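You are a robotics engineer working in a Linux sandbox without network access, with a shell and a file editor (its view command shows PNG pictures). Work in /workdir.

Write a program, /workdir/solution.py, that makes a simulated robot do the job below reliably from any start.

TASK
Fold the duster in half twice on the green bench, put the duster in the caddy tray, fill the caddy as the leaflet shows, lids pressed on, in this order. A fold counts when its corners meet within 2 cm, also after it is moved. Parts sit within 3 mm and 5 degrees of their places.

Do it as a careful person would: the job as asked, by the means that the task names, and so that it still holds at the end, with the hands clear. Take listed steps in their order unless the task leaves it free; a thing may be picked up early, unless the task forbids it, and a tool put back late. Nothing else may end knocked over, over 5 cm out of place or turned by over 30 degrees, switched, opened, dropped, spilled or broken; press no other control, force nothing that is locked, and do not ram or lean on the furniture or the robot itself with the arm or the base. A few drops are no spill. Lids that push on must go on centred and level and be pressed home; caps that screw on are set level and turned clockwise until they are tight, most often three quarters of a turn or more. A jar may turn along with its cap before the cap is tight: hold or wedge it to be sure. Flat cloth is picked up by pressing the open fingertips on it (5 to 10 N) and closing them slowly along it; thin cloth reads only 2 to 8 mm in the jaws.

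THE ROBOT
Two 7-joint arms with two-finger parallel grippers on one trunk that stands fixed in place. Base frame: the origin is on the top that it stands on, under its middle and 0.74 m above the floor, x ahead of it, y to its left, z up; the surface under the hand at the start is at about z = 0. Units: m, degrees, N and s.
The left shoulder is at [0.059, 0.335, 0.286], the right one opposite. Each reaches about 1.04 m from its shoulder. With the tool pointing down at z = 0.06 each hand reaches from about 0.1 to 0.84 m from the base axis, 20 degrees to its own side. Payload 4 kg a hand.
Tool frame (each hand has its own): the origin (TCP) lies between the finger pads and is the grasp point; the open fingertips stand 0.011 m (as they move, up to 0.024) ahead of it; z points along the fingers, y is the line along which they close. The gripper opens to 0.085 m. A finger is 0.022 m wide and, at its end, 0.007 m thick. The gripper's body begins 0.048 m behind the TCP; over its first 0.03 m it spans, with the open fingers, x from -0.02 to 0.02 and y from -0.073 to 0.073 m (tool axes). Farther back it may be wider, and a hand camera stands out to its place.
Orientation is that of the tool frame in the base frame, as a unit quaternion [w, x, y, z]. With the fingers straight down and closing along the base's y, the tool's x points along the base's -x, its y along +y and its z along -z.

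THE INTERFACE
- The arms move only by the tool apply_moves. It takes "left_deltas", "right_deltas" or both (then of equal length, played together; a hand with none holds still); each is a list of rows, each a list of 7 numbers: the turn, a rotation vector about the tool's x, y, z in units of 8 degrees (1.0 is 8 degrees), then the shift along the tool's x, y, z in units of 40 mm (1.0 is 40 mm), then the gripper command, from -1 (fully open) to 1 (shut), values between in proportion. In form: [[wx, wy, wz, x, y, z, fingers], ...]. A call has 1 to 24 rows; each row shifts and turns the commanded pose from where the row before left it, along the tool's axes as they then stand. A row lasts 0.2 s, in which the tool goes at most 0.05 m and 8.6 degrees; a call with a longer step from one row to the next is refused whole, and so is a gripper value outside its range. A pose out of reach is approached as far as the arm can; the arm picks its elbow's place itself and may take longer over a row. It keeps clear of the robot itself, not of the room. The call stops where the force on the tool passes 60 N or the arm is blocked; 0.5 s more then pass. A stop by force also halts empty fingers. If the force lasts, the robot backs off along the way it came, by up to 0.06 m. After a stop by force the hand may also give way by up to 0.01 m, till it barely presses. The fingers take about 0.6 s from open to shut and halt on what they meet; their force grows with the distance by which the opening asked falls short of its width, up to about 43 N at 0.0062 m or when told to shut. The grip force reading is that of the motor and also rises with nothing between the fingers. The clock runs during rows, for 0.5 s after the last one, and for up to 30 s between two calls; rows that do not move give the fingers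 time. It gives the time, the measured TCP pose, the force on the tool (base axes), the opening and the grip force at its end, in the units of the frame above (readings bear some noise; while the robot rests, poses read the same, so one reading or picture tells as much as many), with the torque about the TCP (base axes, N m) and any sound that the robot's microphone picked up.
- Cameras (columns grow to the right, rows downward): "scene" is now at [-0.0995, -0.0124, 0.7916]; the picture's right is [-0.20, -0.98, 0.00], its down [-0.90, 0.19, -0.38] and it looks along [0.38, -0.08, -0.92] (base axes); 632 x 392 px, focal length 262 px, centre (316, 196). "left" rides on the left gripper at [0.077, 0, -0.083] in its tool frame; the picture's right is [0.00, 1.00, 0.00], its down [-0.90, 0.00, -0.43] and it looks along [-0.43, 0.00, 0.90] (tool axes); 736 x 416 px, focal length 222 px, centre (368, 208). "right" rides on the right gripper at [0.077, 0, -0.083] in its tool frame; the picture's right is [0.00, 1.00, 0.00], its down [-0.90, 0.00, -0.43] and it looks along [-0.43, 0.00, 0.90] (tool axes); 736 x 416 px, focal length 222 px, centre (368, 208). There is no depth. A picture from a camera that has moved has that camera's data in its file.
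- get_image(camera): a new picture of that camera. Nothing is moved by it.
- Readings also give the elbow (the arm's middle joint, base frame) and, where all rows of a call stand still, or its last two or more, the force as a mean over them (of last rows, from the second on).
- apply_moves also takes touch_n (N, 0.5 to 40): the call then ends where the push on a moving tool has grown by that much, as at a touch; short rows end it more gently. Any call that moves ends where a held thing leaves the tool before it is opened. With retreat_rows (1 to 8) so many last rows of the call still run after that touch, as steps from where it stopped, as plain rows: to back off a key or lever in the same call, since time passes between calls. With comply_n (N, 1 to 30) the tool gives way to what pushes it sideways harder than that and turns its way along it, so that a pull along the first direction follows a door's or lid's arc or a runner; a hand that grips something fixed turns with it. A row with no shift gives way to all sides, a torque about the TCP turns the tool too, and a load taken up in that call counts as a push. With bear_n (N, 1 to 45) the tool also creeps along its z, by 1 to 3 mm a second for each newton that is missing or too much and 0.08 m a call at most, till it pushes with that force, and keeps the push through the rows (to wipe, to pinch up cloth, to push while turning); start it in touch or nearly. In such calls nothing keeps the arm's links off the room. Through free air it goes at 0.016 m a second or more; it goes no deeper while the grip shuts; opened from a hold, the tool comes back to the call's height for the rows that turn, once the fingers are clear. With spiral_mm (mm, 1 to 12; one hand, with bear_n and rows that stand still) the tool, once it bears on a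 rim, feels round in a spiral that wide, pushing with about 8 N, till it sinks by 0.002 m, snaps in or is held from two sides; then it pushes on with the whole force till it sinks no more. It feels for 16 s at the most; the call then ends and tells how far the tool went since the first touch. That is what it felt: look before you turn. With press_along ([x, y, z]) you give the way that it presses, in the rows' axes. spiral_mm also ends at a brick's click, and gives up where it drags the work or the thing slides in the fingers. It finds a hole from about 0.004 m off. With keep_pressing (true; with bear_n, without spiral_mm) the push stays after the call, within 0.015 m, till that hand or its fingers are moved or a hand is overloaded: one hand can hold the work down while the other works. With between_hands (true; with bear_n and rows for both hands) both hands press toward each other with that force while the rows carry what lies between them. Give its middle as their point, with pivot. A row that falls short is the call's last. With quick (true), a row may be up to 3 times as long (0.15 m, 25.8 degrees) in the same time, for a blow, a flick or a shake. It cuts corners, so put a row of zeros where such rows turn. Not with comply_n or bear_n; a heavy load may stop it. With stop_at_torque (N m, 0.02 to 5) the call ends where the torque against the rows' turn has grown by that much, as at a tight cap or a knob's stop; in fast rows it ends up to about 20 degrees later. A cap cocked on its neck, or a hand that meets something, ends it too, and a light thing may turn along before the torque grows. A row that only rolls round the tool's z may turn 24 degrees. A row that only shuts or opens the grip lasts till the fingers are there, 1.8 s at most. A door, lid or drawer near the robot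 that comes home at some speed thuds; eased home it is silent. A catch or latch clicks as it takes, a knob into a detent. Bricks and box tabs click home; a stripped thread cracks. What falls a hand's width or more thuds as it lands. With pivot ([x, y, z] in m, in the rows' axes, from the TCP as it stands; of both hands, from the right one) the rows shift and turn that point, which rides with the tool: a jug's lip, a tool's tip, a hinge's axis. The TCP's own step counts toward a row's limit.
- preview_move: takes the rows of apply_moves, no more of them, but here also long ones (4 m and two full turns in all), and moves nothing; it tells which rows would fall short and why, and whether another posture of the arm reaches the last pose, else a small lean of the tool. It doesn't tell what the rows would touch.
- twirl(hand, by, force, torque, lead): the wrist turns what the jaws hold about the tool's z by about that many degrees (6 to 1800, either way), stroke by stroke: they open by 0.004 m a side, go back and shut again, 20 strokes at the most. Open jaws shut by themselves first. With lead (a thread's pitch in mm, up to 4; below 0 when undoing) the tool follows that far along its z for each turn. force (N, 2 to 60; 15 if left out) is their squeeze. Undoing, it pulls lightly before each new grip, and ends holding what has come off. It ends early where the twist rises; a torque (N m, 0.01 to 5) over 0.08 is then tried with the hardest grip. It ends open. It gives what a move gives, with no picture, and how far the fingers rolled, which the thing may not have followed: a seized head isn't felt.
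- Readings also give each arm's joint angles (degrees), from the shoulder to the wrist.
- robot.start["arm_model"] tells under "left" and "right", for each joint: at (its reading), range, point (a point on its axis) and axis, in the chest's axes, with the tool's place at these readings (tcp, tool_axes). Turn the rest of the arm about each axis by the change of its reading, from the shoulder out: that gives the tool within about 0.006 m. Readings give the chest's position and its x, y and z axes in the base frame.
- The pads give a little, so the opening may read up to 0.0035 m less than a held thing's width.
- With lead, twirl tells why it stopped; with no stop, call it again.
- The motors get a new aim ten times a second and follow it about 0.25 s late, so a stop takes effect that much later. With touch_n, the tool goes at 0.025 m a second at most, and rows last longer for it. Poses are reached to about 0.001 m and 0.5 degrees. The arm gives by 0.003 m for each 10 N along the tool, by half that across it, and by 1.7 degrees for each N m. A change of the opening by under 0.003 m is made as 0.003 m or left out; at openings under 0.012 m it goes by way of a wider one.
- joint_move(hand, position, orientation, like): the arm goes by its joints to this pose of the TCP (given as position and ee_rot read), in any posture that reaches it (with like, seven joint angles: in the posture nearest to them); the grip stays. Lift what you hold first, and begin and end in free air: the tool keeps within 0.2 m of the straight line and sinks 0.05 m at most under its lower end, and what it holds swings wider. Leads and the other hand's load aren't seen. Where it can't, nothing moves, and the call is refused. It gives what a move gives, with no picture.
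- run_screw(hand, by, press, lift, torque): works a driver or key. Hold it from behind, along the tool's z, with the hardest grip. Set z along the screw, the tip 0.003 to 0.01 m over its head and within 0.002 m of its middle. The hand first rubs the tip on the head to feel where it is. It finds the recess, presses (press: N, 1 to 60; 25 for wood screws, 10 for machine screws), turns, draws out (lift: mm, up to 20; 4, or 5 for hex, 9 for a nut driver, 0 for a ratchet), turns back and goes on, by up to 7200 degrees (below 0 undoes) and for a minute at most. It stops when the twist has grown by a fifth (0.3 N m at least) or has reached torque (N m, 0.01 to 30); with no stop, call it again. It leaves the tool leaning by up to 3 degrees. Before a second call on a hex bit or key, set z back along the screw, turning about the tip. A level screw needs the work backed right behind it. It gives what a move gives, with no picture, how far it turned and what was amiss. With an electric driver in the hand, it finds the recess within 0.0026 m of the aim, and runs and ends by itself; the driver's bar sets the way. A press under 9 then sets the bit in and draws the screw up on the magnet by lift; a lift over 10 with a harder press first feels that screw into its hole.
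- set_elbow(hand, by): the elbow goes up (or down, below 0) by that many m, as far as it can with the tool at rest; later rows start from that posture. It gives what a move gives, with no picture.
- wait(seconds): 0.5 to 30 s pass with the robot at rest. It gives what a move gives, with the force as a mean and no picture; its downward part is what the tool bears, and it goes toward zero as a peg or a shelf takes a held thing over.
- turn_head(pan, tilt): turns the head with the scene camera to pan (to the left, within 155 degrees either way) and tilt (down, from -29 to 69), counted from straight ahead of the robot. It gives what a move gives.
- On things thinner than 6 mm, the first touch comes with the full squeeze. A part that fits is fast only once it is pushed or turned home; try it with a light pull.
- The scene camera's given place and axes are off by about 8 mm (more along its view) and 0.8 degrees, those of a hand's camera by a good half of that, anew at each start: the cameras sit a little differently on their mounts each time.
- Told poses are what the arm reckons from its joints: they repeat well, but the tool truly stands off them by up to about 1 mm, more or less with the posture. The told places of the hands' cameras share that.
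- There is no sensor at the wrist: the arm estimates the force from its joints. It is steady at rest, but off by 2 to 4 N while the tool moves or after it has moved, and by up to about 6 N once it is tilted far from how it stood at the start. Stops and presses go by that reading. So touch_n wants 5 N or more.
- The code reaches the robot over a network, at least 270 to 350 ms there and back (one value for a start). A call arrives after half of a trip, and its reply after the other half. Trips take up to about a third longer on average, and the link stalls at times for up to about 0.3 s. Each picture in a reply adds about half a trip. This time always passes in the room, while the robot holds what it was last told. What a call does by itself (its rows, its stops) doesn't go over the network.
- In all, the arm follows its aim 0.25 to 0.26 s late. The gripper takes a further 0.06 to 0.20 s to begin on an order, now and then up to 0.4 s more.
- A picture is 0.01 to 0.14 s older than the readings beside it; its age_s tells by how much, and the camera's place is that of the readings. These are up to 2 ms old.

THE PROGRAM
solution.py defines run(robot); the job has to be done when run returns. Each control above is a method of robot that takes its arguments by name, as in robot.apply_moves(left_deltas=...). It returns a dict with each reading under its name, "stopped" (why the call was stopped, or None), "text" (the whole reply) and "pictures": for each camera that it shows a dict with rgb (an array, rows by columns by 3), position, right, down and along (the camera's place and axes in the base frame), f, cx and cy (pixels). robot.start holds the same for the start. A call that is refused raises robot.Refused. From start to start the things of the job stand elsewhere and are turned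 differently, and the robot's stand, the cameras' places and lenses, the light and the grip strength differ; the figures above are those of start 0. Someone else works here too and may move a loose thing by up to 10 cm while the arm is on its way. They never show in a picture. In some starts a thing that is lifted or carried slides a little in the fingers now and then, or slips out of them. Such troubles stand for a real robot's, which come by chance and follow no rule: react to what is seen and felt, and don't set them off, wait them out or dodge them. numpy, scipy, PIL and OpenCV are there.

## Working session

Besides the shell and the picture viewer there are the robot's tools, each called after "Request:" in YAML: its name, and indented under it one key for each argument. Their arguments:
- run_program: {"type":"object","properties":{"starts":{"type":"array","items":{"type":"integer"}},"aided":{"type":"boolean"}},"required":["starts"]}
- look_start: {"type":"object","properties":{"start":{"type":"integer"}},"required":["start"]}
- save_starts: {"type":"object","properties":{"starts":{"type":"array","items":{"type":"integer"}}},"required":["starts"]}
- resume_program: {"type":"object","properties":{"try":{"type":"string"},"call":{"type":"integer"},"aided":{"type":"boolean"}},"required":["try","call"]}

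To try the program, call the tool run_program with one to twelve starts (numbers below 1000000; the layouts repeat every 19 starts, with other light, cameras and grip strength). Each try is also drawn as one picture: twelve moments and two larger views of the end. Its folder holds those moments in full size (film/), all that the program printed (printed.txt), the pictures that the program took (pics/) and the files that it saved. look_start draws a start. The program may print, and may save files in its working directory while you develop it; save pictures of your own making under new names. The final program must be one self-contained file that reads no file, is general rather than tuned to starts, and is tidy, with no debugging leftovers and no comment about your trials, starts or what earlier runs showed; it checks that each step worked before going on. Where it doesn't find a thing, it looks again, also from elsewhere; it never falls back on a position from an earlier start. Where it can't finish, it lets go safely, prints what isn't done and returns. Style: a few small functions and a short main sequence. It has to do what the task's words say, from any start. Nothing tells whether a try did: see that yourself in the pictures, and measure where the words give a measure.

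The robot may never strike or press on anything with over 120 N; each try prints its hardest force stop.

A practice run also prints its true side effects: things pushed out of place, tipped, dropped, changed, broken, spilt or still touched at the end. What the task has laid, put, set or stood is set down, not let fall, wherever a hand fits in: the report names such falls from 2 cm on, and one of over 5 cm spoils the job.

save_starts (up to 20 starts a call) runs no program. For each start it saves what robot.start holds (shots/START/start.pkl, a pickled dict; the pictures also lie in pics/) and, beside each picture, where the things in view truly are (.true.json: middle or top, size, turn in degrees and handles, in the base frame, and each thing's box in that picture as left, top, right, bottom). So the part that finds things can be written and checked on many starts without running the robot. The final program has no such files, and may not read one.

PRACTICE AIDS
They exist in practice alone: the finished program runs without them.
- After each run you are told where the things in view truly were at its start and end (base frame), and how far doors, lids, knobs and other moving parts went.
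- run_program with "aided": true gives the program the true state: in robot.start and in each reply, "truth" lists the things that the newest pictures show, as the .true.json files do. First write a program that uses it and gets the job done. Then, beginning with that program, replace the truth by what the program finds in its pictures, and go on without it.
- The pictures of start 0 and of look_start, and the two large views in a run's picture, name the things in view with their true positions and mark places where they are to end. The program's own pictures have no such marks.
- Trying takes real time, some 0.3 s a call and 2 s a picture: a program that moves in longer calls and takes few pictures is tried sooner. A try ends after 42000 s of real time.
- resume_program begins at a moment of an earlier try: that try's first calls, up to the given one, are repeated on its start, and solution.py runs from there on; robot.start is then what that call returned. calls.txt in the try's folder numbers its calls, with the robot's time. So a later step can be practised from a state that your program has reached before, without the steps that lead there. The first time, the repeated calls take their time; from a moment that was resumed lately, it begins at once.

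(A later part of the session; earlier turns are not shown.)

```bash
cd /workdir && cat src/80_cloth_see.py dev/cloth_notes.py dev/exp14.py dev/devlib.py dev/lg.sh dev/f2.sh dev/build.sh
```

```text
# ---------------------------------------------------------------- seeing the duster

SIDE = 0.292
CELL = 0.001


@dataclass
class Corner:
    """A corner of the duster's outline, with the directions of the two sides that leave it."""
    point: np.ndarray
    sides: np.ndarray
    hemmed: bool = False

    def sides_by(self, direction):
        """Its sides, first the one that runs more nearly in this direction."""
        return self.sides[np.argsort(-self.sides @ direction)]


class TopView:
    """The duster seen from straight above. What is not at the given height shifts between pictures and drops out."""

    def __init__(self, pictures, middle, reach=0.3, height=0.002):
        steps = np.arange(-reach, reach, CELL)
        self.origin = level(middle, height) - [reach, reach, 0]
        grid = level(middle, height) + np.stack(np.meshgrid(steps, steps, [0], indexing="ij"), -1)[:, :, 0]
        pixels = [p.project(grid) for p in pictures]
        seen = np.array([grown(p.free, -2)[p.cells(px)] for p, px in zip(pictures, pixels)])
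        rgb = np.array([sample(cv2.GaussianBlur(p.rgb, (0, 0), 0.5), px) for p, px in zip(pictures, pixels)])
        warmth = np.where(seen, (np.maximum(rgb[..., 0], 1.22 * rgb[..., 1]) + 0.04) / (rgb[..., 2] + 0.04), 9).min(axis=0)
        beside = ndimage.minimum_filter(cv2.blur(warmth, (5, 5)), 13)
        warm = (warmth > np.minimum(1.15 + 0.72 * beside, 2.45)) & grown(grown(warmth > 2.45, -2), 7) & seen.any(axis=0)
        red = rgb @ np.float32([1.67, -2.4, 1.15]) / (rgb[..., 0] + 0.15)    # nothing for any mix of yellow and green
        found = blobs(grown(grown(warm, -1), 1), 600)
        if not found:
            raise Trouble("the duster is not in view")
        self.mask = ndimage.binary_fill_holes(grown(grown(found[0], 4), -4))
        self.whole = np.pad(seen.any(axis=0)[3:-3, 3:-3], 3)[grown(self.mask, 3)].all()
        self.seen = seen.any(axis=0)
        self.flat_hem = np.where(seen, red, 1).min(axis=0)
        self.any_hem = np.where(seen, red, 0).max(axis=0)
        self.middle = self.points(np.argwhere(self.mask)).mean(axis=0)
        self.area = self.mask.sum() * CELL ** 2
        ring = max(cv2.findContours(self.mask.astype(np.uint8), cv2.RETR_EXTERNAL, cv2.CHAIN_APPROX_NONE)[0], key=len)
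        ring = ndimage.gaussian_filter1d(self.points(ring[:, 0, ::-1]), 1.5, axis=0, mode="wrap")
        run = np.r_[0, np.cumsum(norm(np.diff(ring, axis=0)))]
        self.outline = np.transpose([np.interp(np.arange(0, run[-1], CELL), run, column) for column in ring.T])

    def points(self, cells):
        return self.origin + np.c_[cells * CELL, np.zeros(len(cells))]

    def at(self, image, points):
        return sample(image, (points - self.origin)[..., 1::-1] / CELL)

    def corner(self, i, near, far):
        """Where the outline's stretches from near to far cells before and after its point i meet."""
        ends = self.outline[(i + np.array([[near, far], [-near, -far]])) % len(self.outline)]
        sides = unit(ends[:, 1] - ends[:, 0])
        along = np.linalg.lstsq(sides.T * [1, -1], ends[1, 0] - ends[0, 0], rcond=None)[0]
        return Corner(ends[0, 0] + along[0] * sides[0], sides)

    def corner_towards(self, direction):
        return self.corner(np.argmax(self.outline @ direction), 14, 45)

    @cached_property
    def corners(self):
        """The outline's right-angled corners. A hemmed one is a true corner of the cloth that lies flat on the bench."""
        steps = unit(self.outline - np.roll(self.outline, 12, axis=0))
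        bend = np.cross(steps, np.roll(steps, -12, axis=0))[:, 2]
        corners = []
        for i in np.flatnonzero((bend > 0.75) & (bend == ndimage.maximum_filter1d(bend, 25, mode="wrap"))):
            corner = self.corner(i, 5, 19)
            along, depth = np.meshgrid(np.arange(0.005, 0.02, 0.002), np.arange(0.001, 0.006, 0.001))
            hem = [self.at(self.flat_hem, corner.point + along[..., None] * a + depth[..., None] * b).max(axis=0).mean()
                   for a, b in (corner.sides, corner.sides[::-1])]
            if abs(angle_between(*corner.sides) - 95) < 18 and norm(corner.point - self.outline[i]) < 0.006:
                corners.append(replace(corner, hemmed=min(hem) > max(0.22, 0.65 * max(hem))))
        return corners

    @cached_property
    def quad(self):
        """Where four straight sides fitted to the outline meet: near right, near left, far left and far right."""
        centre, _, angle = cv2.minAreaRect(np.float32(self.outline[:, :2] / CELL))
        local = ((self.outline - level(centre) * CELL) @ turn(Z, (angle + 45) % 90 - 45))[:, :2]
        local /= local.max(axis=0)
        lines = []
        for k, sign in ((1, -1), (0, -1), (1, 1), (0, 1)):
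            side = self.outline[(sign * local[:, k] > np.abs(local[:, 1 - k])) & (np.abs(local[:, 1 - k]) < 0.85)]
            dx, dy, x, y = cv2.fitLine(np.float32(side[:, :2] / CELL), cv2.DIST_HUBER, 0, 0.01, 0.01).ravel()
            lines.append(np.cross((x, y, 1), (dx, dy, 0)))
        meetings = np.cross(lines, np.roll(lines, -1, axis=0))
        return meetings / meetings[:, 2:] * [CELL, CELL, 0]

    @property
    def size(self):
        """The lengths of the near, left, far and right side."""
        return norm(np.roll(self.quad, -1, axis=0) - self.quad)

    @property
    def blunt(self):
        """How much each corner falls short of the straight sides."""
        return norm(self.outline[:, None, :2] - self.quad[:, :2]).min(axis=0)

    @property
    def waviness(self):
        """How far the outline strays from the straight sides, away from the corners."""
        ends = np.roll(self.quad, -1, axis=0)
        off = np.abs(np.cross(unit(ends - self.quad), self.outline[:, None] - ends)[..., 2]).min(axis=1)
        return off[norm(self.outline[:, None] - self.quad).min(axis=1) > 0.03].max(initial=0)

    def hem_depth(self):
        """How far inside the outline a hem lies at most."""
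        depth = ndimage.distance_transform_edt(self.mask)[self.any_hem > 0.25]
        return np.sort(np.r_[np.zeros(20), depth])[-20] * CELL

    def folds(self):
        """The outward normals of the outline wherever it shows no hem, one for each millimetre."""
        normals = np.cross(unit(np.roll(self.outline, -4, axis=0) - np.roll(self.outline, 4, axis=0)), Z)
        hem = np.max([self.at(self.any_hem, self.outline - inset * normals) for inset in np.arange(-0.002, 0.008, 0.001)], axis=0)
        return normals[hem < 0.2]

    def flat_from(self, edge, sides):
        """Whether a whole edge lies flat, and the sides that leave it in these directions do so to beyond their middles."""
        along, inward, steps = unit(edge[1] - edge[0]), unit(sides.sum(axis=0)), np.linspace(0, 1, 60)[:, None]

        def rim(image, inset):
            a, b = edge + inset * (inward + [along, -along])
            return self.at(image, np.concatenate([a + 0.165 * steps * sides[0], b + 0.165 * steps * sides[1], a + steps * (b - a)]))

        hem = np.max([rim(self.any_hem, inset) for inset in np.arange(-0.003, 0.009, 0.001)], axis=0)
        return (abs(norm(edge[1] - edge[0]) - SIDE) < 0.012 and np.abs(angle_between(sides, along) - 90).max() < 7
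                and rim(self.mask, 0.008).min() > 0.5 > rim(self.mask, -0.008).max() and np.mean(hem > 0.2) > 0.92)
STARTS={0: [0.4246, 0.1769, 0.2967], 1: [0.4418, 0.1262, 0.2593], 2: [0.4563, 0.056, 0.2677], 3: [0.4394, 0.1358, 0.2863], 4: [0.4511, 0.089, 0.2742], 5: [0.4522, 0.0832, 0.3067], 6: [0.3758, 0.0249, 0.2672], 7: [0.4154, 0.1979, 0.2984], 8: [0.3738, 0.0318, 0.3255], 9: [0.4453, 0.1134, 0.2506], 10: [0.5443, 0.2646, 0.2614], 11: [0.4461, 0.1124, 0.2299], 12: [0.5435, 0.009, 0.3041], 13: [0.4335, 0.1531, 0.2801], 14: [0.5361, 0.0898, 0.2304], 15: [0.3685, 0.0771, 0.3325], 16: [0.4225, 0.181, 0.3017], 17: [0.4461, 0.1124, 0.2301], 18: [0.5351, 0.0937, 0.2929]}
def which(rig): return min(STARTS,key=lambda s:norm(np.subtract(STARTS[s],rig.robot.start['left_position'])))
def mm(a): return str(np.round(np.array(a)*1000).astype(int).tolist()).replace(', ',',')
def tc(rig):
    t=true_things(rig,'duster') if rig.robot.truth else None
    return (np.array(t[0]['own_corners']),t[0]) if t else (None,None)
def cnote(rig,tag,hands,cam='left'):
    if not rig.robot.truth: return
    rig.robot.get_image(camera=cam); C,t=tc(rig)
    if C is None: return
    log('   ',tag,rig.robot.n,mm(C-tips_of(rig,list(hands))[0]*[1,1,0]))
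def vnote(rig,view,layers):
    C,t=tc(rig); s=''
    if C is not None:
        D=norm(C[:,None]-C); s=f"open {t['lies_open']} "
        if layers==2: s+='GAP '+mm([np.sort(D[i])[1] for i in (1,3)])+' z'+mm(C[:,2])
        elif layers==4 or D.max()<.08: s+='GAP '+mm(D.max())+' '+mm(C-C[2]*[1,1,0])
        elif t['lies_open']>.8: s+='off '+mm([norm((C-q)[:,:2]).min() for q in view.quad])+' z'+mm(C[:,2])
        else: s+=' '.join(f"{np.argmin(norm(C-c.point))}{'h' if c.hemmed else '-'}{norm(C-c.point).min()*1000:.0f}" for c in view.corners)
    log('VIEW',rig.robot.n,'t',round(rig.robot.t),'L',layers,mm(view.middle[:2]-[0,rig.room.board[1,3]]),*([mm(view.size),'bl',mm(view.blunt),'w',mm(view.waviness),'hem',mm(view.hem_depth())] if view.waviness<.03 else []),s)
def truth_of(rig,part,m):
    T=rig.robot.truth or []; T=T['things'] if isinstance(T,dict) else T
    T=[t for t in T if t['name'].split()[-1]==part.name.split()[-1] and t['name'].split()[0] in('small','polish','shine') and ('bottle' not in part.name or part.name in t['name'])]
    return min(T,key=lambda t:norm(m-t['centre'])) if T else None
def note(rig,tag,part,frame,q,ref):
    m=part.middle(frame); T=truth_of(rig,part,m)
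    log(' ',tag,rig.robot.n,'q',round(q,2),'d',((m-part.middle(ref))*1000).round(1),'ang',round(angle_between(frame[:3,2],ref[:3,2]),1),*(['true-est',((T['centre']-m)*1000).round(1),'tilt',T['tilt']] if T else []))
def prepare(rig):
    rig.folded=False
    rig.room=Room(*[search_station([look(rig,'scene')],(.42,-.13,0),.25,.012)]*2)
    rig.glide({h:[pose(level(rig.tool(h)[:3,3],.24),downward())] for h in HANDS})
    rig.travel('left',pose(rig.room.board[:3,3]+[-.02,.5,.2],downward(0,-15)))
    Pi,T=zip(*[(view(rig,HAND,p),rig.tool(HAND)) for p in SURVEY[HAND]])
    rig.room.caddy=search_station(Pi,rig.room.caddy[:3,3],.04,.004)
    calibrate(rig,HAND,Pi,T,.02); find_leaflet(rig.room,Pi); log('caddy',rig.room.caddy[:3,3],bearing(rig.room.caddy[:3,0]),rig.room.leaflet)
    rig.parts=leaflet_parts(); survey(rig,rig.parts,Pi)
    stand_back(rig,-.3)
    Pi,T=zip(*[(view(rig,'left',p),rig.tool('left')) for p in SURVEY['left']])
    calibrate(rig,'left',Pi,T,.0005); log('caddy',rig.room.caddy[:3,3],bearing(rig.room.caddy[:3,0]))
    middle=np.array([.39,rig.room.board[1,3]+.5,0])
    rig.travel('left',pose(middle+[0,-.06,.25],downward(200,-15)))
    return middle

def trials(rig,grips,line,end,angle):
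    lean={h:np.degrees(np.arcsin(f[:3,2]@unit(line)))*sg for (h,f),sg in zip(grips.items(),(-1,1))}
    def st(hold,dl=0): return {h:pose(tip,downward(yaw,lean[h]+dl,roll))@pose(-Z*fingertip(0)) for h,(tip,yaw,_,roll) in hold.items()}
    back=heading(angle+90)
    for name in P['trials'].split():
        l=(norm(line)+.003*('+' in name))*heading(angle); dl=-1.5*('<' in name)+4*('>' in name)
        S=[st(h,dl) for h in trail(end,l,name[0])]
        if max(norm(apply(s[h],(0,0,-.31))-rig.arms[h].points[1]) for s in S for h in HANDS)>.705: log('   TRY',name,'too far'); continue
        carry(rig,S[:1]); A=spread_of(rig,back)
        carry(rig,S[1:],.2 if '!' in name else .08); log('   TRY',name,'hung',A,'laid',spread_of(rig,back))
        carry(rig,[st(abreast(end+b*back,z,l,35)) for b,z in ((.03,.08),(.09,.165),(.19,.17))],.15)
def spread_of(rig,back):
    if not rig.robot.truth: return ''
    rig.robot.get_image(camera='left'); C,t=tc(rig)
    if C is None: return ''
    D=(C-tips_of(rig)[0]*[1,1,0])@np.transpose([back,np.cross(back,Z),Z]); return mm(D.T)+' G'+mm(norm(C[:,None]-C).max())
T='a b c d e b! b> b+'.split()
def run(robot):
    rig=Rig(Spy(robot)); w=which(rig); order=[T[(i*(1,3,5)[w%3]+w)%7] for i in range(7)]+T[7:]*(w%2)
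    P.update(trials=' '.join(order),lay1='ab'[w%2],stow_force=5*(w//2%2),high=(.1,.085)[w//4%2]); log(w,{k:P[k] for k in ('lay1','stow_force','high')})
    try: do_duster(rig,prepare(rig))
    except Trouble as e: log('END',e)
    except Exception:
        import traceback; log('CRASH',traceback.format_exc())
    rig.robot.turn_head(pan=-150,tilt=-25); rig.robot.get_image(camera='scene')
import pickle, time, sys
_T0=time.time()
_LOG=open('log.txt','w') if __name__!='__main__' else sys.stdout
def log(*a):
    print(f'[{time.time()-_T0:5.0f}]',*[np.round(x,4).tolist() if isinstance(x,(np.ndarray,np.floating,float)) else x for x in a],file=_LOG,flush=True)
class Spy:
    def __init__(s,robot):
        s._r=robot; s.start=robot.start; s.Refused=robot.Refused; s.n=0; s.truth=robot.start.get('truth'); s.f=open('calls.pkl','wb'); s.t=0
        pickle.dump(('start',{},{k:v for k,v in robot.start.items() if k!='pictures'}),s.f)
    def __getattr__(s,n):
        def f(**kw):
            s.n+=1
            r=getattr(s._r,n)(**kw)
            s.t=r.get('time_s',s.t)
            if 'truth' in r and r['pictures']: s.truth=r['truth']
            d={k:v for k,v in r.items() if k!='pictures'}; d['cams']={c:{k:v for k,v in p.items() if k!='rgb'} for c,p in r['pictures'].items()}
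            pickle.dump((n,kw,d),s.f); s.f.flush()
            if r.get('stopped') and 'as much' not in r['stopped']: log('  call',s.n,r['stopped'])
            for k,v in r.items():
                if 'sound' in k or 'heard' in k or 'out of reach' in k: log('  call',s.n,k,v)
            return r
        return f
def true_things(rig,name):
    T=rig.robot.truth; T=T['things'] if isinstance(T,dict) else T
    return [t for t in T if t['name']==name]
def true_duster(rig,cam='scene',tag=''):
    rig.robot.get_image(camera=cam); t=true_things(rig,'duster')
    if t:
        C=np.array(t[0]['own_corners']); log(tag,'call',rig.robot.n,'t',rig.robot.t,'duster',t[0]['own_corners'],t[0]['lies_open'],t[0]['top_z']); return C
def info(rig,h,tag=''):
    L=rig.state; log(tag,h,'call',rig.robot.n,'t',L['time_s'],'p',L[h+'_position'],'F',L[h+'_wrist_force'],'w',L[h+'_grip_width'],'g',L[h+'_gripper_force'],'J',L[h+'_joint angles'])
#!/bin/bash
# lg.sh run start : compact log
sed -E 's/^\[ *[0-9]+\] //; s/np.float64//g; s/; the commanded pose is now the measured one//; s/, /,/g' runs/$1_start$2/log.txt | cut -c1-${3:-120}
#!/bin/bash
# f2.sh run starts... : the log from the first fold on
r=$1; shift
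for s in "$@"; do dev/lg.sh $r $s 200 | awk '/^[0-9]+ \{/{print} /L 2 /{on=1} on' | grep -E "^[0-9]+ \{|VIEW|TROUBLE|END|CRASH|pinched [0-9. ]+ \[\[|hung|laid|smoothed|call|regrip|no room" | sed -E "s/VIEW ([0-9]+) t [0-9]+ (L [A-Za-z0-9]+).* (w [0-9]+ hem [0-9]+).*open [0-9.]+/V\1 \2 \3/; s/'//g; s/stow_//g; s/ +/ /g; s/0\.00//g" | head -${N:-12}; done
#!/bin/bash
cd /workdir; cat $(ls src/*.py | grep -v 99_) dev/devlib.py "$@" > solution.py; python3 -m py_compile solution.py
python3 dev/dups.py; python3 -m pyflakes solution.py 2>/dev/null | grep -i undefined; true
```

```bash
cd /workdir && for s in 13 16 18; do echo "=== $s"; dev/lg.sh 028 $s 190 | grep -v "TRY\|agree\|leans" ; done
```

```text
=== 13
13 {'lay1': 'b','stow_force': 0,'high': 0.085}
  calibrate right [-6.2,-3.7,-1.5,1.8,0.8,6.4,-0.1,2.8,-0.3] [0.84,0.76,0.75,0.72,0.83]
caddy [0.4158,-0.1077,0.0] -0.0886 ((-0.2899999999999997),(0.16000000000000028))
  caddy [0.0,0.0,-0.2] [1003.0,1248.0]
  survey 15 []
  calibrate left [-1.4,1.4,0.2,0.2,5.6,-1.8,2.3,-2.3,2.1] [0.85,0.8]
caddy [0.4145,-0.1062,0.0] -0.0941
VIEW 28 t 64 L None [453,514] [21,167,222,176] bl [2,1,31,48] w 22 hem 40 open 0.21 3h3 1-5
  drag [479,425] [650,350]
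    slid 36 [[-235,40,1],[-249,204,1],[-47,80,1],[3,-17,1]]
VIEW 43 t 89 L None [533,457] [188,274,144,256] bl [7,28,26,3] w 21 hem 9 open 0.5 0h2 3h3 1h2
  pinched 53 [(0.0032,8),(0.0024,15)]
    pinched 0.0032 0.0024 54 [[-9,-148,1],[-24,18,1],[156,-100,1],[213,-191,1]]
    hung 0.150 0.244 -1 57 [[31,-265,249],[-6,15,253],[-30,12,50],[25,-261,46]]
VIEW 67 t 150 L None [438,454] [284,251,293,251] bl [2,1,2,3] w 6 hem 5 open 0.85 off [36,38,3,2] z[3,1,1,1]
  pinched 77 [(0.004,3),(0.0036,14)]
    pinched 0.004 0.0036 78 [[-31,-281,2],[-60,14,1],[129,42,1],[161,-253,1]]
    hung 0.0024 0.0019 81 [[-198,-190,32],[10,18,39],[19,18,30],[-186,-194,20]]
    laid 83 [[-288,-99,2],[-74,107,3],[-70,109,1],[-285,-95,1]]
VIEW 93 t 208 L 2 [361,403] [149,298,149,290] bl [1,4,6,2] w 2 hem 7 open 0.51 GAP [6,5] z[2,3,1,1]
  pinched 104 [(0.0024,25)]
  pinched 110 [(0.0029,9)]
    pinched 0.0029 0.0019 111 [[-107,-78,3],[88,99,3],[103,107,1],[-109,-87,2]]
    hung 0.0029 0.0019 155 [[-9,30,37],[-8,19,31],[42,-173,4],[-54,-137,1]]
    laid 157 [[-128,34,2],[-130,26,1],[-147,-175,1],[-173,-146,57]]
VIEW 166 t 379 L None [287,295] [248,167,179,172] bl [28,1,33,11] w 21 hem 12 open 0.35 2-50 2-25 0-146 0h1
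=== 16
16 {'lay1': 'a','stow_force': 0,'high': 0.1}
  calibrate right [-7.3,4.9,0.3,-3.2,2.1,12.8,4.6,-13.5,4.0] [0.88,0.85,0.59,0.76,0.83]
caddy [0.4147,-0.1071,0.0] 0.0169 ((-0.21999999999999967),(0.23000000000000034))
  caddy [0.0,-0.0,-0.1] [1029.0,1229.0]
  survey 16 []
  calibrate left [-0.9,0.5,0.1,0.2,-0.1,0.7,-7.3,-5.9,1.3] [0.83,0.72]
caddy [0.4138,-0.1066,0.0] 0.0158
VIEW 32 t 79 L None [372,498] [34,167,188,150] bl [3,1,28,12] w 17 hem 43 open 0.2 3-2 2-112
  drag [411,583] [650,560]
    slid 40 [[-189,-43,21],[-160,-36,1],[-10,-86,1],[-78,-139,1]]
VIEW 46 t 103 L None [580,507] [257,343,173,6] bl [4,82,48,2] w 23 hem 38 open 0.24 0-19 0-57 3h2 2-86 1-28
  drag [573,422] [650,350]
    slid 54 [[-181,60,1],[-154,179,1],[9,80,1],[-7,-13,1]]
VIEW 60 t 125 L None [596,460] [139,245,162,222] bl [1,15,27,4] w 30 hem 29 open 0.4 0h2 3h1 1-29
  drag [471,411] [280,230]
    slid 68 [[-12,-11,1],[93,216,1],[315,101,1],[226,-22,1]]
VIEW 75 t 154 L None [418,337] [310,281,165,249] bl [19,43,27,14] w 27 hem 28 open 0.68 0h1 3h2 2h3
  pinched 85 [(0.0051,9),(0.0015,12)]
    pinched 0.0051 0.0015 86 [[-260,-138,1],[-172,94,1],[38,-7,1],[-21,-137,3]]
    hung 0.150 0.148 1 90 [[-14,-184,1],[17,25,50],[19,10,271],[-8,-167,157]]
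VIEW 100 t 214 L None [491,458] [289,282,216,280] bl [19,8,19,20] w 17 hem 6 open 0.78 0h2 3-21 2h3
  drag [332,329] [260,350]
    slid 108 [[-13,-3,1],[129,241,1],[377,140,1],[215,-56,19]]
VIEW 119 t 243 L None [443,440] [304,306,236,262] bl [14,12,26,8] w 19 hem 5 open 0.83 off [12,20,23,32] z[1,1,1,19]
  drag [635,489] [650,560]
    slid 127 [[-339,-214,1],[-261,47,1],[15,4,1],[-117,-241,5]]
VIEW 134 t 268 L None [482,473] [294,300,253,260] bl [8,13,16,16] w 26 hem 4 open 0.85 off [7,20,12,44] z[1,1,1,5]
  pinched 144 [(0.0051,1),(0.0036,11)]
    pinched 0.0051 0.0036 145 [[-294,-220,1],[-207,45,1],[31,10,1],[-97,-233,2]]
    hung 0.230 0.244 1 149 [[0,-277,45],[10,0,55],[3,19,256],[39,-263,259]]
VIEW 159 t 326 L None [505,452] [294,255,281,238] bl [3,4,2,0] w 10 hem 6 open 0.82 off [1,4,36,4] z[1,1,1,1]
  pinched 170 [(0.0032,3),(0.0036,16)]
    pinched 0.0032 0.0036 171 [[-104,-284,1],[-127,11,1],[61,37,3],[114,-245,1]]
    hung 0.0029 0.0025 174 [[-205,-183,26],[2,12,35],[10,26,30],[-184,-193,29]]
    laid 176 [[-288,-99,3],[-77,109,1],[-73,110,1],[-280,-100,1]]
VIEW 184 t 385 L 2 [361,404] [149,298,146,290] bl [1,4,4,0] w 2 hem 5 open 0.52 GAP [4,8] z[2,1,1,1]
  pinched 195 [(0.0025,26)]
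  pinched 201 [(0.004,9)]
    pinched 0.004 0.0021 202 [[-106,-78,3],[83,102,1],[87,103,1],[-104,-78,1]]
    hung 0.0036 0.0021 241 [[-30,22,40],[-7,11,37],[-4,22,28],[-20,1,29]]
    laid 243 [[-129,30,6],[-116,31,2],[-130,33,1],[-136,12,5]]
VIEW 252 t 540 L 4 [304,316] [153,157,144,148] bl [3,7,4,13] w 1 hem 8 open 0.26 GAP 28 [[1,-3,6],[14,-2,2],[0,0,1],[-6,-21,5]]
  pinched 260 [(0.0025,15)]
    pinched 0 0.0025 261 [[-111,134,5],[-103,137,3],[-117,139,1],[-123,119,6]]
    hung 0 0.0025 263 [[-47,144,4],[-33,150,1],[-45,158,1],[-63,139,2]]
    laid 266 [[-132,119,25],[-126,133,22],[-140,131,20],[-144,107,24]]
END the duster is not folded and in the tray
=== 18
18 {'lay1': 'a','stow_force': 5,'high': 0.1}
  calibrate right [-5.6,2.7,-1.6,-1.3,-2.8,-0.3,2.7,1.0,-5.1] [0.87,0.79,0.62,0.73,0.81]
caddy [0.4164,-0.1573,0.0] -0.0915 ((-0.2799999999999997),(0.1700000000000003))
  caddy [0.0,0.0,-0.2] [1038.0,1285.0]
  survey 15 []
  calibrate left [-1.9,-0.1,0.3,-2.9,4.1,2.1,-0.6,-1.6,2.5] [0.84,0.72]
caddy [0.4145,-0.1574,0.0] -0.0864
VIEW 31 t 76 L None [341,503] [27,156,181,164] bl [4,0,14,16] w 20 hem 47 open 0.2 3h2 2-101 2-116
  drag [394,419] [650,350]
    slid 39 [[-226,32,2],[-242,152,2],[-42,18,14],[2,-16,1]]
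VIEW 46 t 102 L None [518,421] [163,163,200,283] bl [13,4,3,22] w 14 hem 37 open 0.4 0-26 2-55 3h2 1-26
  drag [416,357] [280,230]
    slid 54 [[0,18,0],[20,193,1],[180,14,16],[246,-6,1]]
VIEW 61 t 130 L None [376,313] [223,127,217,275] bl [17,7,1,13] w 15 hem 36 open 0.46 0-29 2-50 3h3 1-24
  drag [305,447] [280,560]
    slid 69 [[-44,-249,1],[-12,-15,2],[149,-219,16],[205,-250,1]]
VIEW 76 t 154 L None [336,414] [270,120,251,272] bl [14,22,1,13] w 14 hem 37 open 0.51 0h3 2-54 3h1 1-28
  pinched 86 [(0.0059,14),(0.002,0)]
    pinched 0.0059 0.002 87 [[-53,-217,1],[-24,8,1],[107,-190,17],[163,-223,1]]
    hung 0.203 0.220 -1 92 [[27,-234,246],[-10,-7,250],[-24,11,43],[37,-246,54]]
VIEW 102 t 214 L None [440,453] [246,255,289,254] bl [1,2,10,3] w 13 hem 4 open 0.78 0-42 3h2 2h3 1-53
  pinched 112 [(0.0025,0),(0.0048,6)]
    pinched 0.0025 0.0048 113 [[-129,-280,3],[-152,-40,3],[23,30,1],[53,-258,1]]
    hung 0.245 0.244 1 115 [[29,-272,51],[7,-8,48],[1,25,252],[26,-262,246]]
VIEW 125 t 278 L None [518,450] [276,257,294,242] bl [4,14,5,0] w 13 hem 6 open 0.81 off [2,28,36,39] z[1,1,1,1]
  drag [414,292] [280,230]
    slid 133 [[-10,-14,1],[29,251,2],[249,289,1],[218,-2,1]]
VIEW 140 t 304 L None [406,367] [286,271,295,262] bl [4,23,1,3] w 18 hem 4 open 0.89 off [4,45,13,31] z[1,1,1,1]
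  drag [546,517] [650,560]
    slid 148 [[-305,-254,1],[-248,-2,1],[-4,10,0],[-102,-268,1]]
VIEW 155 t 330 L None [497,435] [282,279,297,244] bl [3,22,5,2] w 21 hem 4 open 0.87 off [2,36,14,40] z[1,1,1,1]
  pinched 165 [(0.0064,0),(0.002,0)]
    pinched 0.0064 0.002 166 [[-54,-237,1],[2,4,0],[198,40,1],[132,-245,1]]
    hung 0.222 0.216 -1 170 [[36,-227,249],[3,2,268],[-10,65,75],[21,-224,53]]
VIEW 180 t 386 L None [432,470] [284,256,297,250] bl [1,22,3,4] w 15 hem 4 open 0.84 off [38,45,1,0] z[1,1,1,1]
  pinched 190 [(0.0025,3),(0.002,4)]
    pinched 0.0025 0.002 191 [[-30,-274,4],[-88,-35,1],[127,44,1],[164,-252,1]]
    hung 0.002 0.002 194 [[-195,-191,30],[-1,4,46],[13,23,34],[-194,-189,26]]
    laid 196 [[-287,-100,3],[-81,87,14],[-71,108,11],[-284,-100,1]]
VIEW 206 t 441 L 2 [364,440] [149,298,146,293] bl [2,3,3,2] w 2 hem 10 open 0.52 GAP [23,4] z[3,14,11,1]
  pinched 217 [(0.0028,12)]
  pinched 223 [(0.0053,8)]
    pinched 0.0053 0.0028 224 [[-110,-81,3],[72,86,15],[82,108,11],[-108,-80,1]]
    hung 0.0036 0.0028 263 [[-13,24,38],[7,4,41],[6,21,26],[-17,16,28]]
    laid 265 [[-131,28,5],[-110,3,1],[-135,27,1],[-137,19,8]]
END the duster is not folded and in the tray
```

```bash
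cd /workdir && for s in 0 1 2 4 5 12 14 15 17; do echo "=== $s"; dev/lg.sh 028 $s 190 | grep -v "TRY\|agree\|leans" | awk '/^[0-9]+ \{/{print} /L 2 /{on=1} on' | grep -v "^  pinched [0-9]* \[(" | grep -v "pinched 0 \|hung 0 "; done
```

```text
=== 0
0 {'lay1': 'a','stow_force': 0,'high': 0.1}
VIEW 97 t 210 L 2 [364,402] [294,146,292,149] bl [4,3,1,2] w 3 hem 5 open 0.52 GAP [3,4] z[4,3,1,2]
    pinched 0.0045 0.0026 115 [[-109,-79,4],[78,107,3],[80,110,1],[-107,-78,2]]
    hung 0.0038 0.0026 154 [[-10,26,37],[1,13,30],[-4,28,27],[-14,19,29]]
    laid 156 [[-132,28,6],[-122,25,1],[-135,30,1],[-136,21,7]]
VIEW 165 t 359 L 4 [306,316] [150,154,147,148] bl [3,3,5,3] w 1 hem 8 open 0.27 GAP 16 [[3,-3,6],[12,-5,1],[0,0,1],[-2,-9,7]]
    laid 179 [[-138,127,24],[-136,134,19],[-144,131,20],[-144,123,25]]
VIEW 187 t 401 L None [400,80] [159,176,149,169] bl [1,3,5,2] w 13 hem 23 open 0.26 GAP 15 [[6,-3,24],[8,3,19],[0,0,20],[0,-8,25]]
=== 1
1 {'lay1': 'b','stow_force': 0,'high': 0.1}
VIEW 94 t 207 L 2 [362,439] [148,296,146,292] bl [2,4,2,1] w 2 hem 6 open 0.52 GAP [4,4] z[3,3,1,1]
    pinched 0.0067 0.0023 112 [[-109,-79,3],[85,104,3],[85,108,1],[-108,-78,1]]
    hung 0.0043 0.002 156 [[-10,18,37],[-2,14,32],[-1,22,26],[-5,9,28]]
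    laid 158 [[-130,28,7],[-120,26,1],[-135,29,1],[-138,18,2]]
VIEW 167 t 379 L 4 [305,318] [149,157,146,147] bl [3,5,6,12] w 2 hem 9 open 0.27 GAP 19 [[4,-2,7],[14,-3,1],[0,0,1],[-3,-11,2]]
    laid 181 [[-117,140,26],[-114,147,19],[-125,146,19],[-128,133,20]]
VIEW 189 t 422 L None [364,85] [159,169,148,156] bl [5,6,6,14] w 2 hem 13 open 0.27 GAP 20 [[8,-6,26],[11,1,19],[0,0,19],[-3,-13,20]]
=== 2
2 {'lay1': 'a','stow_force': 5,'high': 0.1}
VIEW 94 t 220 L 2 [364,442] [149,300,147,290] bl [2,6,6,1] w 3 hem 8 open 0.52 GAP [6,5] z[3,3,2,1]
    pinched 0.0035 0.0048 112 [[-107,-85,2],[75,105,3],[79,111,2],[-106,-81,1]]
    hung 0.0035 0.0045 151 [[-14,26,39],[-7,12,31],[-8,29,28],[-15,19,30]]
    laid 153 [[-129,28,6],[-121,22,1],[-134,29,1],[-135,21,6]]
VIEW 162 t 375 L 4 [306,318] [148,154,149,150] bl [3,5,5,5] w 1 hem 8 open 0.27 GAP 15 [[5,-1,6],[13,-7,1],[0,0,1],[-1,-8,6]]
    laid 176 [[-112,135,24],[-105,143,19],[-114,141,20],[-117,132,24]]
VIEW 184 t 418 L None [423,82] [159,169,151,155] bl [3,7,6,4] w 1 hem 11 open 0.27 GAP 17 [[3,-6,24],[9,2,19],[0,0,20],[-3,-9,24]]
=== 4
4 {'lay1': 'a','stow_force': 0,'high': 0.085}
VIEW 99 t 223 L 2 [363,442] [150,296,149,290] bl [2,5,5,2] w 3 hem 6 open 0.52 GAP [3,4] z[3,2,1,1]
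    pinched 0.0068 0.003 117 [[-108,-83,3],[76,106,2],[79,108,1],[-106,-81,1]]
    hung 0.0042 0.003 156 [[-12,23,36],[-8,9,32],[-13,23,26],[-14,13,27]]
    laid 158 [[-130,27,6],[-119,26,1],[-136,26,2],[-137,18,4]]
VIEW 167 t 387 L 4 [307,317] [148,157,148,149] bl [3,4,5,4] w 1 hem 10 open 0.27 GAP 21 [[5,0,6],[17,0,1],[0,0,2],[-2,-9,4]]
    laid 181 [[-138,128,24],[-135,135,19],[-144,132,20],[-146,123,23]]
VIEW 189 t 429 L None [400,83] [160,176,150,170] bl [16,1,6,2] w 14 hem 23 open 0.27 GAP 17 [[6,-4,24],[9,3,19],[0,0,20],[-2,-9,23]]
=== 5
5 {'lay1': 'b','stow_force': 0,'high': 0.085}
VIEW 95 t 214 L 2 [363,440] [148,294,148,293] bl [1,4,4,2] w 3 hem 4 open 0.52 GAP [3,5] z[3,3,1,1]
    pinched 0.0052 0.0052 113 [[-110,-78,3],[79,107,3],[79,109,1],[-107,-77,1]]
    hung 0.0043 0.0028 157 [[-18,26,38],[-3,11,30],[-9,26,27],[-13,16,29]]
    laid 159 [[-130,29,5],[-120,26,1],[-134,27,1],[-135,19,4]]
VIEW 168 t 380 L 4 [308,318] [148,156,148,148] bl [3,6,5,3] w 1 hem 8 open 0.27 GAP 17 [[4,2,5],[14,-1,1],[0,0,1],[-1,-8,4]]
    laid 182 [[-125,126,24],[-121,136,19],[-129,132,20],[-131,122,22]]
VIEW 190 t 420 L 4 [417,77] [161,168,149,156] bl [3,8,6,5] w 2 hem 13 open 0.28 GAP 17 [[5,-6,24],[9,4,19],[0,0,20],[-1,-10,22]]
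=== 12
12 {'lay1': 'a','stow_force': 0,'high': 0.085}
VIEW 125 t 253 L 2 [362,442] [147,294,149,291] bl [1,3,5,2] w 6 hem 5 open 0.51 GAP [29,5] z[3,2,1,1]
    pinched 0.0065 0.0059 143 [[-111,-77,3],[79,77,2],[79,110,1],[-107,-77,1]]
    hung 0.0041 0.0032 182 [[-14,28,37],[-11,7,37],[-17,27,27],[-18,19,29]]
    laid 184 [[-130,30,4],[-124,13,1],[-135,28,1],[-135,20,4]]
VIEW 193 t 416 L 4 [306,317] [148,154,147,149] bl [3,4,3,4] w 1 hem 9 open 0.27 GAP 19 [[6,3,4],[12,-15,1],[0,0,1],[0,-7,4]]
    laid 207 [[-126,132,25],[-121,139,22],[-131,137,22],[-131,127,23]]
VIEW 215 t 457 L 4 [413,80] [161,167,152,157] bl [3,5,7,4] w 2 hem 13 open 0.28 GAP 16 [[5,-5,25],[10,3,22],[0,0,22],[0,-10,23]]
=== 14
14 {'lay1': 'a','stow_force': 5,'high': 0.085}
VIEW 93 t 201 L 2 [364,443] [297,147,291,149] bl [5,4,1,0] w 4 hem 7 open 0.52 GAP [4,4] z[3,2,1,1]
    pinched 0.0044 0.0032 111 [[-107,-80,2],[80,106,3],[82,110,1],[-107,-78,1]]
    hung 0.004 0.0032 150 [[-11,21,37],[-6,15,31],[-7,28,28],[-14,18,30]]
    laid 152 [[-132,23,7],[-120,24,1],[-133,27,1],[-136,19,5]]
VIEW 161 t 349 L 4 [307,315] [151,154,150,150] bl [3,6,6,4] w 1 hem 9 open 0.27 GAP 16 [[0,-4,7],[12,-3,1],[0,0,1],[-3,-8,5]]
    laid 175 [[-111,141,24],[-104,148,19],[-113,147,20],[-116,140,24]]
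VIEW 183 t 390 L 4 [424,84] [156,166,150,158] bl [2,6,4,4] w 1 hem 11 open 0.27 GAP 15 [[2,-6,24],[9,1,19],[0,0,20],[-3,-7,23]]
=== 15
15 {'lay1': 'b','stow_force': 5,'high': 0.085}
VIEW 93 t 211 L 2 [363,442] [149,298,149,291] bl [1,4,5,2] w 2 hem 7 open 0.51 GAP [5,6] z[3,3,1,1]
    pinched 0.0044 0.0044 111 [[-110,-80,2],[78,105,3],[82,110,1],[-107,-77,1]]
    hung 0.0041 0.0041 155 [[-13,25,37],[0,10,31],[-13,28,29],[-13,18,29]]
    laid 157 [[-131,28,6],[-120,25,1],[-135,30,4],[-136,21,5]]
VIEW 166 t 380 L 4 [307,318] [151,156,148,148] bl [4,3,6,4] w 1 hem 9 open 0.27 GAP 17 [[4,-3,6],[15,-5,1],[0,0,5],[-1,-9,5]]
    laid 180 [[-123,134,24],[-117,142,19],[-129,139,23],[-130,131,23]]
VIEW 188 t 421 L 4 [414,82] [160,169,150,157] bl [3,7,6,5] w 2 hem 13 open 0.28 GAP 17 [[6,-5,24],[12,3,19],[0,0,23],[-1,-8,23]]
=== 17
17 {'lay1': 'b','stow_force': 0,'high': 0.1}
VIEW 100 t 245 L 2 [363,439] [146,295,146,295] bl [1,3,1,2] w 2 hem 11 open 0.52 GAP [16,3] z[3,9,1,1]
    pinched 0.0053 0.0053 118 [[-111,-78,3],[80,98,10],[77,112,1],[-110,-76,1]]
    hung 0.0035 0.0044 162 [[-17,33,40],[-5,18,32],[-17,27,30],[-18,20,30]]
    laid 164 [[-127,36,6],[-123,28,1],[-131,31,3],[-135,26,6]]
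VIEW 173 t 416 L 4 [305,320] [152,157,148,150] bl [5,9,3,3] w 1 hem 10 open 0.28 GAP 14 [[4,4,6],[9,-3,1],[0,0,3],[-4,-6,6]]
    laid 187 [[-111,144,25],[-108,147,19],[-115,146,22],[-119,139,24]]
VIEW 196 t 460 L 4 [372,86] [156,169,151,157] bl [3,6,6,4] w 1 hem 12 open 0.27 GAP 14 [[5,-3,25],[7,0,19],[0,0,22],[-4,-8,24]]
```

```bash
cd /workdir && cat src/40_see.py src/50_caddy.py
```

```text
# ---------------------------------------------------------------- pictures

# Shades as seen against the grey board: log brightness, log red/green, log green/blue, then the spread of each.
SHADES = [("green", (-0.60, -0.16, 0.14), (0.35, 0.05, 0.045)),
          ("grey", (0.05, 0.00, 0.00), (0.28, 0.02, 0.02)),
          ("cream", (-0.08, 0.035, 0.08), (0.30, 0.02, 0.03)),
          ("wood", (-0.18, 0.21, 0.39), (0.28, 0.04, 0.07)), ("shadow", (-0.85, 0.26, 0.45), (0.30, 0.04, 0.07)),
          ("amber", (-0.62, 0.31, 0.90), (0.28, 0.04, 0.20)), ("amber", (-0.55, 0.27, 0.60), (0.28, 0.04, 0.10)),
          ("yellow", (-0.15, 0.20, 1.00), (0.35, 0.05, 0.25)),
          ("blue", (-0.66, -0.38, -0.30), (0.30, 0.13, 0.08)),
          ("red", (-0.80, 0.82, 0.12), (0.30, 0.16, 0.08)),
          ("brown", (-0.90, 0.34, 0.25), (0.32, 0.07, 0.07)), ("brown", (-0.45, 0.24, 0.10), (0.22, 0.06, 0.05)),
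          ("brown", (-0.02, 0.11, 0.02), (0.20, 0.035, 0.025)),
          ("black", (-1.25, 0.03, 0.02), (0.35, 0.035, 0.045)), ("black", (-1.90, 0.13, 0.13), (0.45, 0.06, 0.07)),
          ("black", (-0.55, 0.015, -0.025), (0.25, 0.02, 0.02))]
METAL, WOOD, GOLD = "grey or cream", "wood or shadow", "yellow or amber or wood or shadow or cream"
COLOURS = [*dict.fromkeys(name for name, _, _ in SHADES), METAL, WOOD, GOLD, "amber or cream", "blue or cream", "cream or cream"]


@dataclass
class Picture:
    """One camera picture, white-balanced, with the camera's place."""
    rgb: np.ndarray
    camera: np.ndarray
    focal: float
    centre: np.ndarray
    free: np.ndarray    # pixels that the robot's own hands do not cover

    def project(self, points):
        local = (np.asarray(points) - self.camera[:3, 3]) @ self.camera[:3, :3]
        return local[..., :2] / np.maximum(local[..., 2:], 1e-3) * self.focal + self.centre

    def rays(self, pixels):
        flat = (np.asarray(pixels) - self.centre) / self.focal
        return unit(np.concatenate([flat, np.ones_like(flat[..., :1])], axis=-1) @ self.camera[:3, :3].T)

    def on_level(self, pixels, height):
        rays = self.rays(pixels)
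        return self.camera[:3, 3] + rays * (height - self.camera[2, 3]) / np.minimum(rays[..., 2:], -1e-3)

    def cells(self, pixels):
        """Row and column indices; what falls outside lands on the border, which is never free."""
        return tuple((pixels[..., 1 - k] + 0.5).clip(0, self.free.shape[k] - 1).astype(int) for k in (0, 1))

    @cached_property
    def tones(self):
        logs = np.log(cv2.GaussianBlur(self.rgb, (0, 0), 0.7) + 0.04)
        return logs @ np.float32([[1 / 3, 1, 0], [1 / 3, -1, 1], [1 / 3, 0, -1]])

    @cached_property
    def chances(self):
        """How likely each pixel is to have each of the colours."""
        likely = np.array([(1 + np.square(self.tones - np.float32(mean)) @ np.float32(spread) ** -2 / 8) ** -6
                           for _, mean, spread in SHADES])
        belongs = np.float32([[name in colour for name, _, _ in SHADES] for colour in COLOURS])
        return np.tensordot(belongs, likely / (likely.sum(axis=0) + 1e-4), 1)

    def chance(self, *colours):
        return sum(self.chances[COLOURS.index(colour)] for colour in colours)


def sample(image, pixels):
    """Image values at pixel places of any shape; 0 outside the image."""
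    pixels = np.asarray(pixels, np.float32)
    flat = pixels.reshape(-1, 2)
    padded = np.r_[flat, np.zeros((512 - len(flat) % 512, 2), np.float32)].reshape(-1, 512, 2)
    values = cv2.remap(image.astype(np.float32, copy=False), padded, None, cv2.INTER_LINEAR)
    return values.reshape(-1, *image.shape[2:])[:len(flat)].reshape(*pixels.shape[:-1], *image.shape[2:])


def blobs(mask, smallest=1):
    """Connected parts of a mask, largest first."""
    count, labels, stats, _ = cv2.connectedComponentsWithStats(mask.astype(np.uint8))
    areas = stats[:, cv2.CC_STAT_AREA]
    return [labels == i for i in sorted(range(1, count), key=lambda i: -areas[i]) if areas[i] >= smallest]


def grown(mask, by):
    disc = cv2.getStructuringElement(cv2.MORPH_ELLIPSE, (2 * abs(by) + 1,) * 2)
    return (cv2.dilate if by > 0 else cv2.erode)(mask.astype(np.uint8), disc) > 0


def white_of(rgb):
    """What the grey board would look like, judged by the green bench."""
    smooth = cv2.blur(rgb, (5, 5)).reshape(-1, 3) + 1
    green = smooth[(smooth[:, 1] / np.sqrt(smooth[:, 0] * smooth[:, 2]) > 1.12) & (smooth[:, 1] > 0.97 * smooth[:, 0])]
    if len(green) < 3000:
        raise Trouble("the green bench is not in view")
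    return np.float32(np.median(green / green[:, 1:2], axis=0) * np.percentile(green[:, 1], 65) / (0.53, 0.63, 0.545))


def hand_hulls(opening):
    """Corner points of the convex pieces of a gripper, in its tool frame."""
    half, tip = opening / 2, fingertip(opening)
    pad = [(x, y, z) for x in (-0.012, 0.012) for y, z in
           ((half - 0.001, tip + 0.001), (half + 0.009, tip + 0.001), (half - 0.001, tip - 0.04), (half + 0.016, tip - 0.04))]
    link = [(x, y, z) for x in (-0.02, 0.02) for y, z in
            ((half + 0.001, tip - 0.04), (half + 0.03, tip - 0.044), (half / 2 + 0.052, -0.07), (0.005, -0.07))]
    palm = list(itertools.product((-0.02, 0.038), (-0.036, 0.036), (-0.085, -0.058)))
    return [np.array(piece) * [1, side, 1] for piece in (pad, link, palm) for side in (1, -1)]


def picture_of(rig, camera, shot):
    rgb = shot["rgb"].astype(np.float32)
    if camera not in rig.white:
        rig.white[camera] = white_of(rgb)
    axes = Rotation.from_matrix(np.transpose([shot["right"], shot["down"], shot["along"]])).as_matrix()
    before, after = rig.mount.get(camera, (np.eye(4), np.eye(4)))
    picture = Picture(rgb / rig.white[camera], before @ pose(shot["position"], axes) @ after, shot["f"],
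                      np.array([shot["cx"], shot["cy"]]) - 0.5, np.pad(np.ones(np.subtract(rgb.shape[:2], 4), np.uint8), 2))
    for hand in HANDS:
        for piece in hand_hulls(rig.width(hand)):
            corners = apply(rig.tool(hand), piece)
            if hand == camera or ((corners - picture.camera[:3, 3]) @ axes[:, 2]).min() > 0.01:
                cv2.fillConvexPoly(picture.free, cv2.convexHull(picture.project(corners).clip(-9000, 9000).astype(np.int32)), 0)
    return picture


def look(rig, camera):
    return picture_of(rig, camera, rig.robot.get_image(camera=camera)["pictures"][camera])


# ---------------------------------------------------------------- the caddy, and the cameras' true places

def block(xs, ys, zs, colour):
    profile = [(0, zs[0], colour), (0.01, zs[0], colour), (0.01, zs[1], colour), (0, zs[1])]
    return Solid(profile, (np.ptp(xs) / 2, np.ptp(ys) / 2), (np.mean(xs), np.mean(ys), 0))


def pocket(x, y, radius, core=(0, 0)):
    return Solid([(0, 27.9, "shadow"), (radius, 27.9, "shadow"), (radius, 28, "shadow"), (0, 28)], core, (x, y, 0))


BODY = block((-98, 98), (-22, 180), (12, 40), WOOD), block((-98, 98), (-180, -22), (12, 28), WOOD)
BOARD = block((-210, 110), (-283, 187), (0, 12), "grey")
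POCKETS = [pocket(70, -55, 15.5), pocket(70, -103, 15.5), pocket(70, -151, 15.5), pocket(3, -64, 25.5),
           pocket(3, -142, 25.5), pocket(-66, -152, 15.5), pocket(-66, -78, 0.01, (14.5, 40.5))]
CADDY = Shape(*BODY, *POCKETS)
STATION = Shape(*BODY, BOARD, block((-270, 125), (-350, 250), (-1, 0), "green"), count=500)
CAMERA = (0.077, 0, -0.083)


def slide(values):
    return nudge(np.r_[values[:2], 0, 0, 0, values[2]])


def search_station(pictures, middle, reach, step):
    """Rough pose of the caddy on its board, within reach of a point."""
    steps = np.arange(-reach, reach + step, step)
    frames = np.array([pose(np.add(middle, (x, y, 0))) for x in steps for y in steps])
    scores = likeness(STATION, frames, pictures)
    if scores.max() < 0.15:
        raise Trouble("the caddy is not in view")
    return frames[scores.argmax()]


def find_leaflet(room, pictures):
    """Narrow down where the leaflet stands: where its foot hides the green bench."""
    ys = np.arange(-0.4, 0.35, 0.005)
    points = apply(room.board, [[(0.17, y, z) for z in (0.02, 0.03, 0.04)] for y in ys])
    cells = [p.cells(p.project(points)) for p in pictures]
    green = sum(p.free[c] * (2 * p.chance("green")[c] - 1) for p, c in zip(pictures, cells)).mean(axis=1).clip(-1, 1)
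    middle = min(ys[42:-42], key=lambda y: green[np.abs(ys - y) < 0.21].sum())
    if green[np.abs(ys - middle) < 0.21].mean() < -0.6:
        room.leaflet = middle - 0.225, middle + 0.225


def calibrate(rig, hand, pictures, tools, doubt):
    """Find how a hand's camera truly sits, from views of caddy and board taken with the hand turned different ways."""
    drift = pose(np.mean([apply(tool, CAMERA) - p.camera[:3, 3] for p, tool in zip(pictures, tools)], axis=0))
    shape, caddy = Shape(*BODY, *POCKETS, BOARD), rig.room.caddy
    values, borne = fit_edges(
        [(shape, p) for p in pictures],
        lambda v: [p.camera @ inv(drift @ p.camera @ nudge(v[3:])) @ caddy @ slide(v) for p in pictures],
        [doubt, doubt, doubt, 0.005, 0.005, 0.01, 0.008, 0.008, 0.008], (16, 16, 12, 12, 9, 9, 6, 6, 4, 4, 3, 2, 2, 2))
    log('  calibrate', hand, (values * 1000).round(1), (borne[:, 0] / borne[:, 1]).round(2))
    if borne[:, 0].sum() < 0.6 * borne[:, 1].sum():
        raise Trouble(f"the caddy is not clearly seen by the {hand} hand")
    rig.mount[hand] = drift, nudge(values[3:])
    rig.room.board = rig.room.caddy = caddy @ slide(values)
    for picture in pictures:
        picture.camera = drift @ picture.camera @ nudge(values[3:])


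def without(picture, parts):
    """The picture with what these parts cover left out."""
    free = picture.free.copy()
    for part in parts:
        if part.frame is not None:
            outline = picture.project(apply(part.frame, part.shape.hull * [1.06, 1.06, 1]))
            cv2.fillConvexPoly(free, cv2.convexHull(outline.clip(-9000, 9000).astype(np.int32)), 0)
    return replace(picture, free=free)


def track_caddy(rig, pictures, doubt=0.002, reaches=(7, 5, 3, 2, 2)):
    """Follow the caddy, which is loose. Tells whether it is still about where it was."""
    values, borne = fit_edges([(CADDY, without(p, rig.parts)) for p in pictures],
                              lambda v: [rig.room.caddy @ slide(v)] * len(pictures), (doubt, doubt, 5 * doubt), reaches)
    log('  caddy', (values * 1000).round(1), borne.sum(axis=0).round().tolist())
    if there := borne[:, 0].sum() > 0.35 * borne[:, 1].sum():
        rig.room.caddy = rig.room.caddy @ slide(values)
    return there
```

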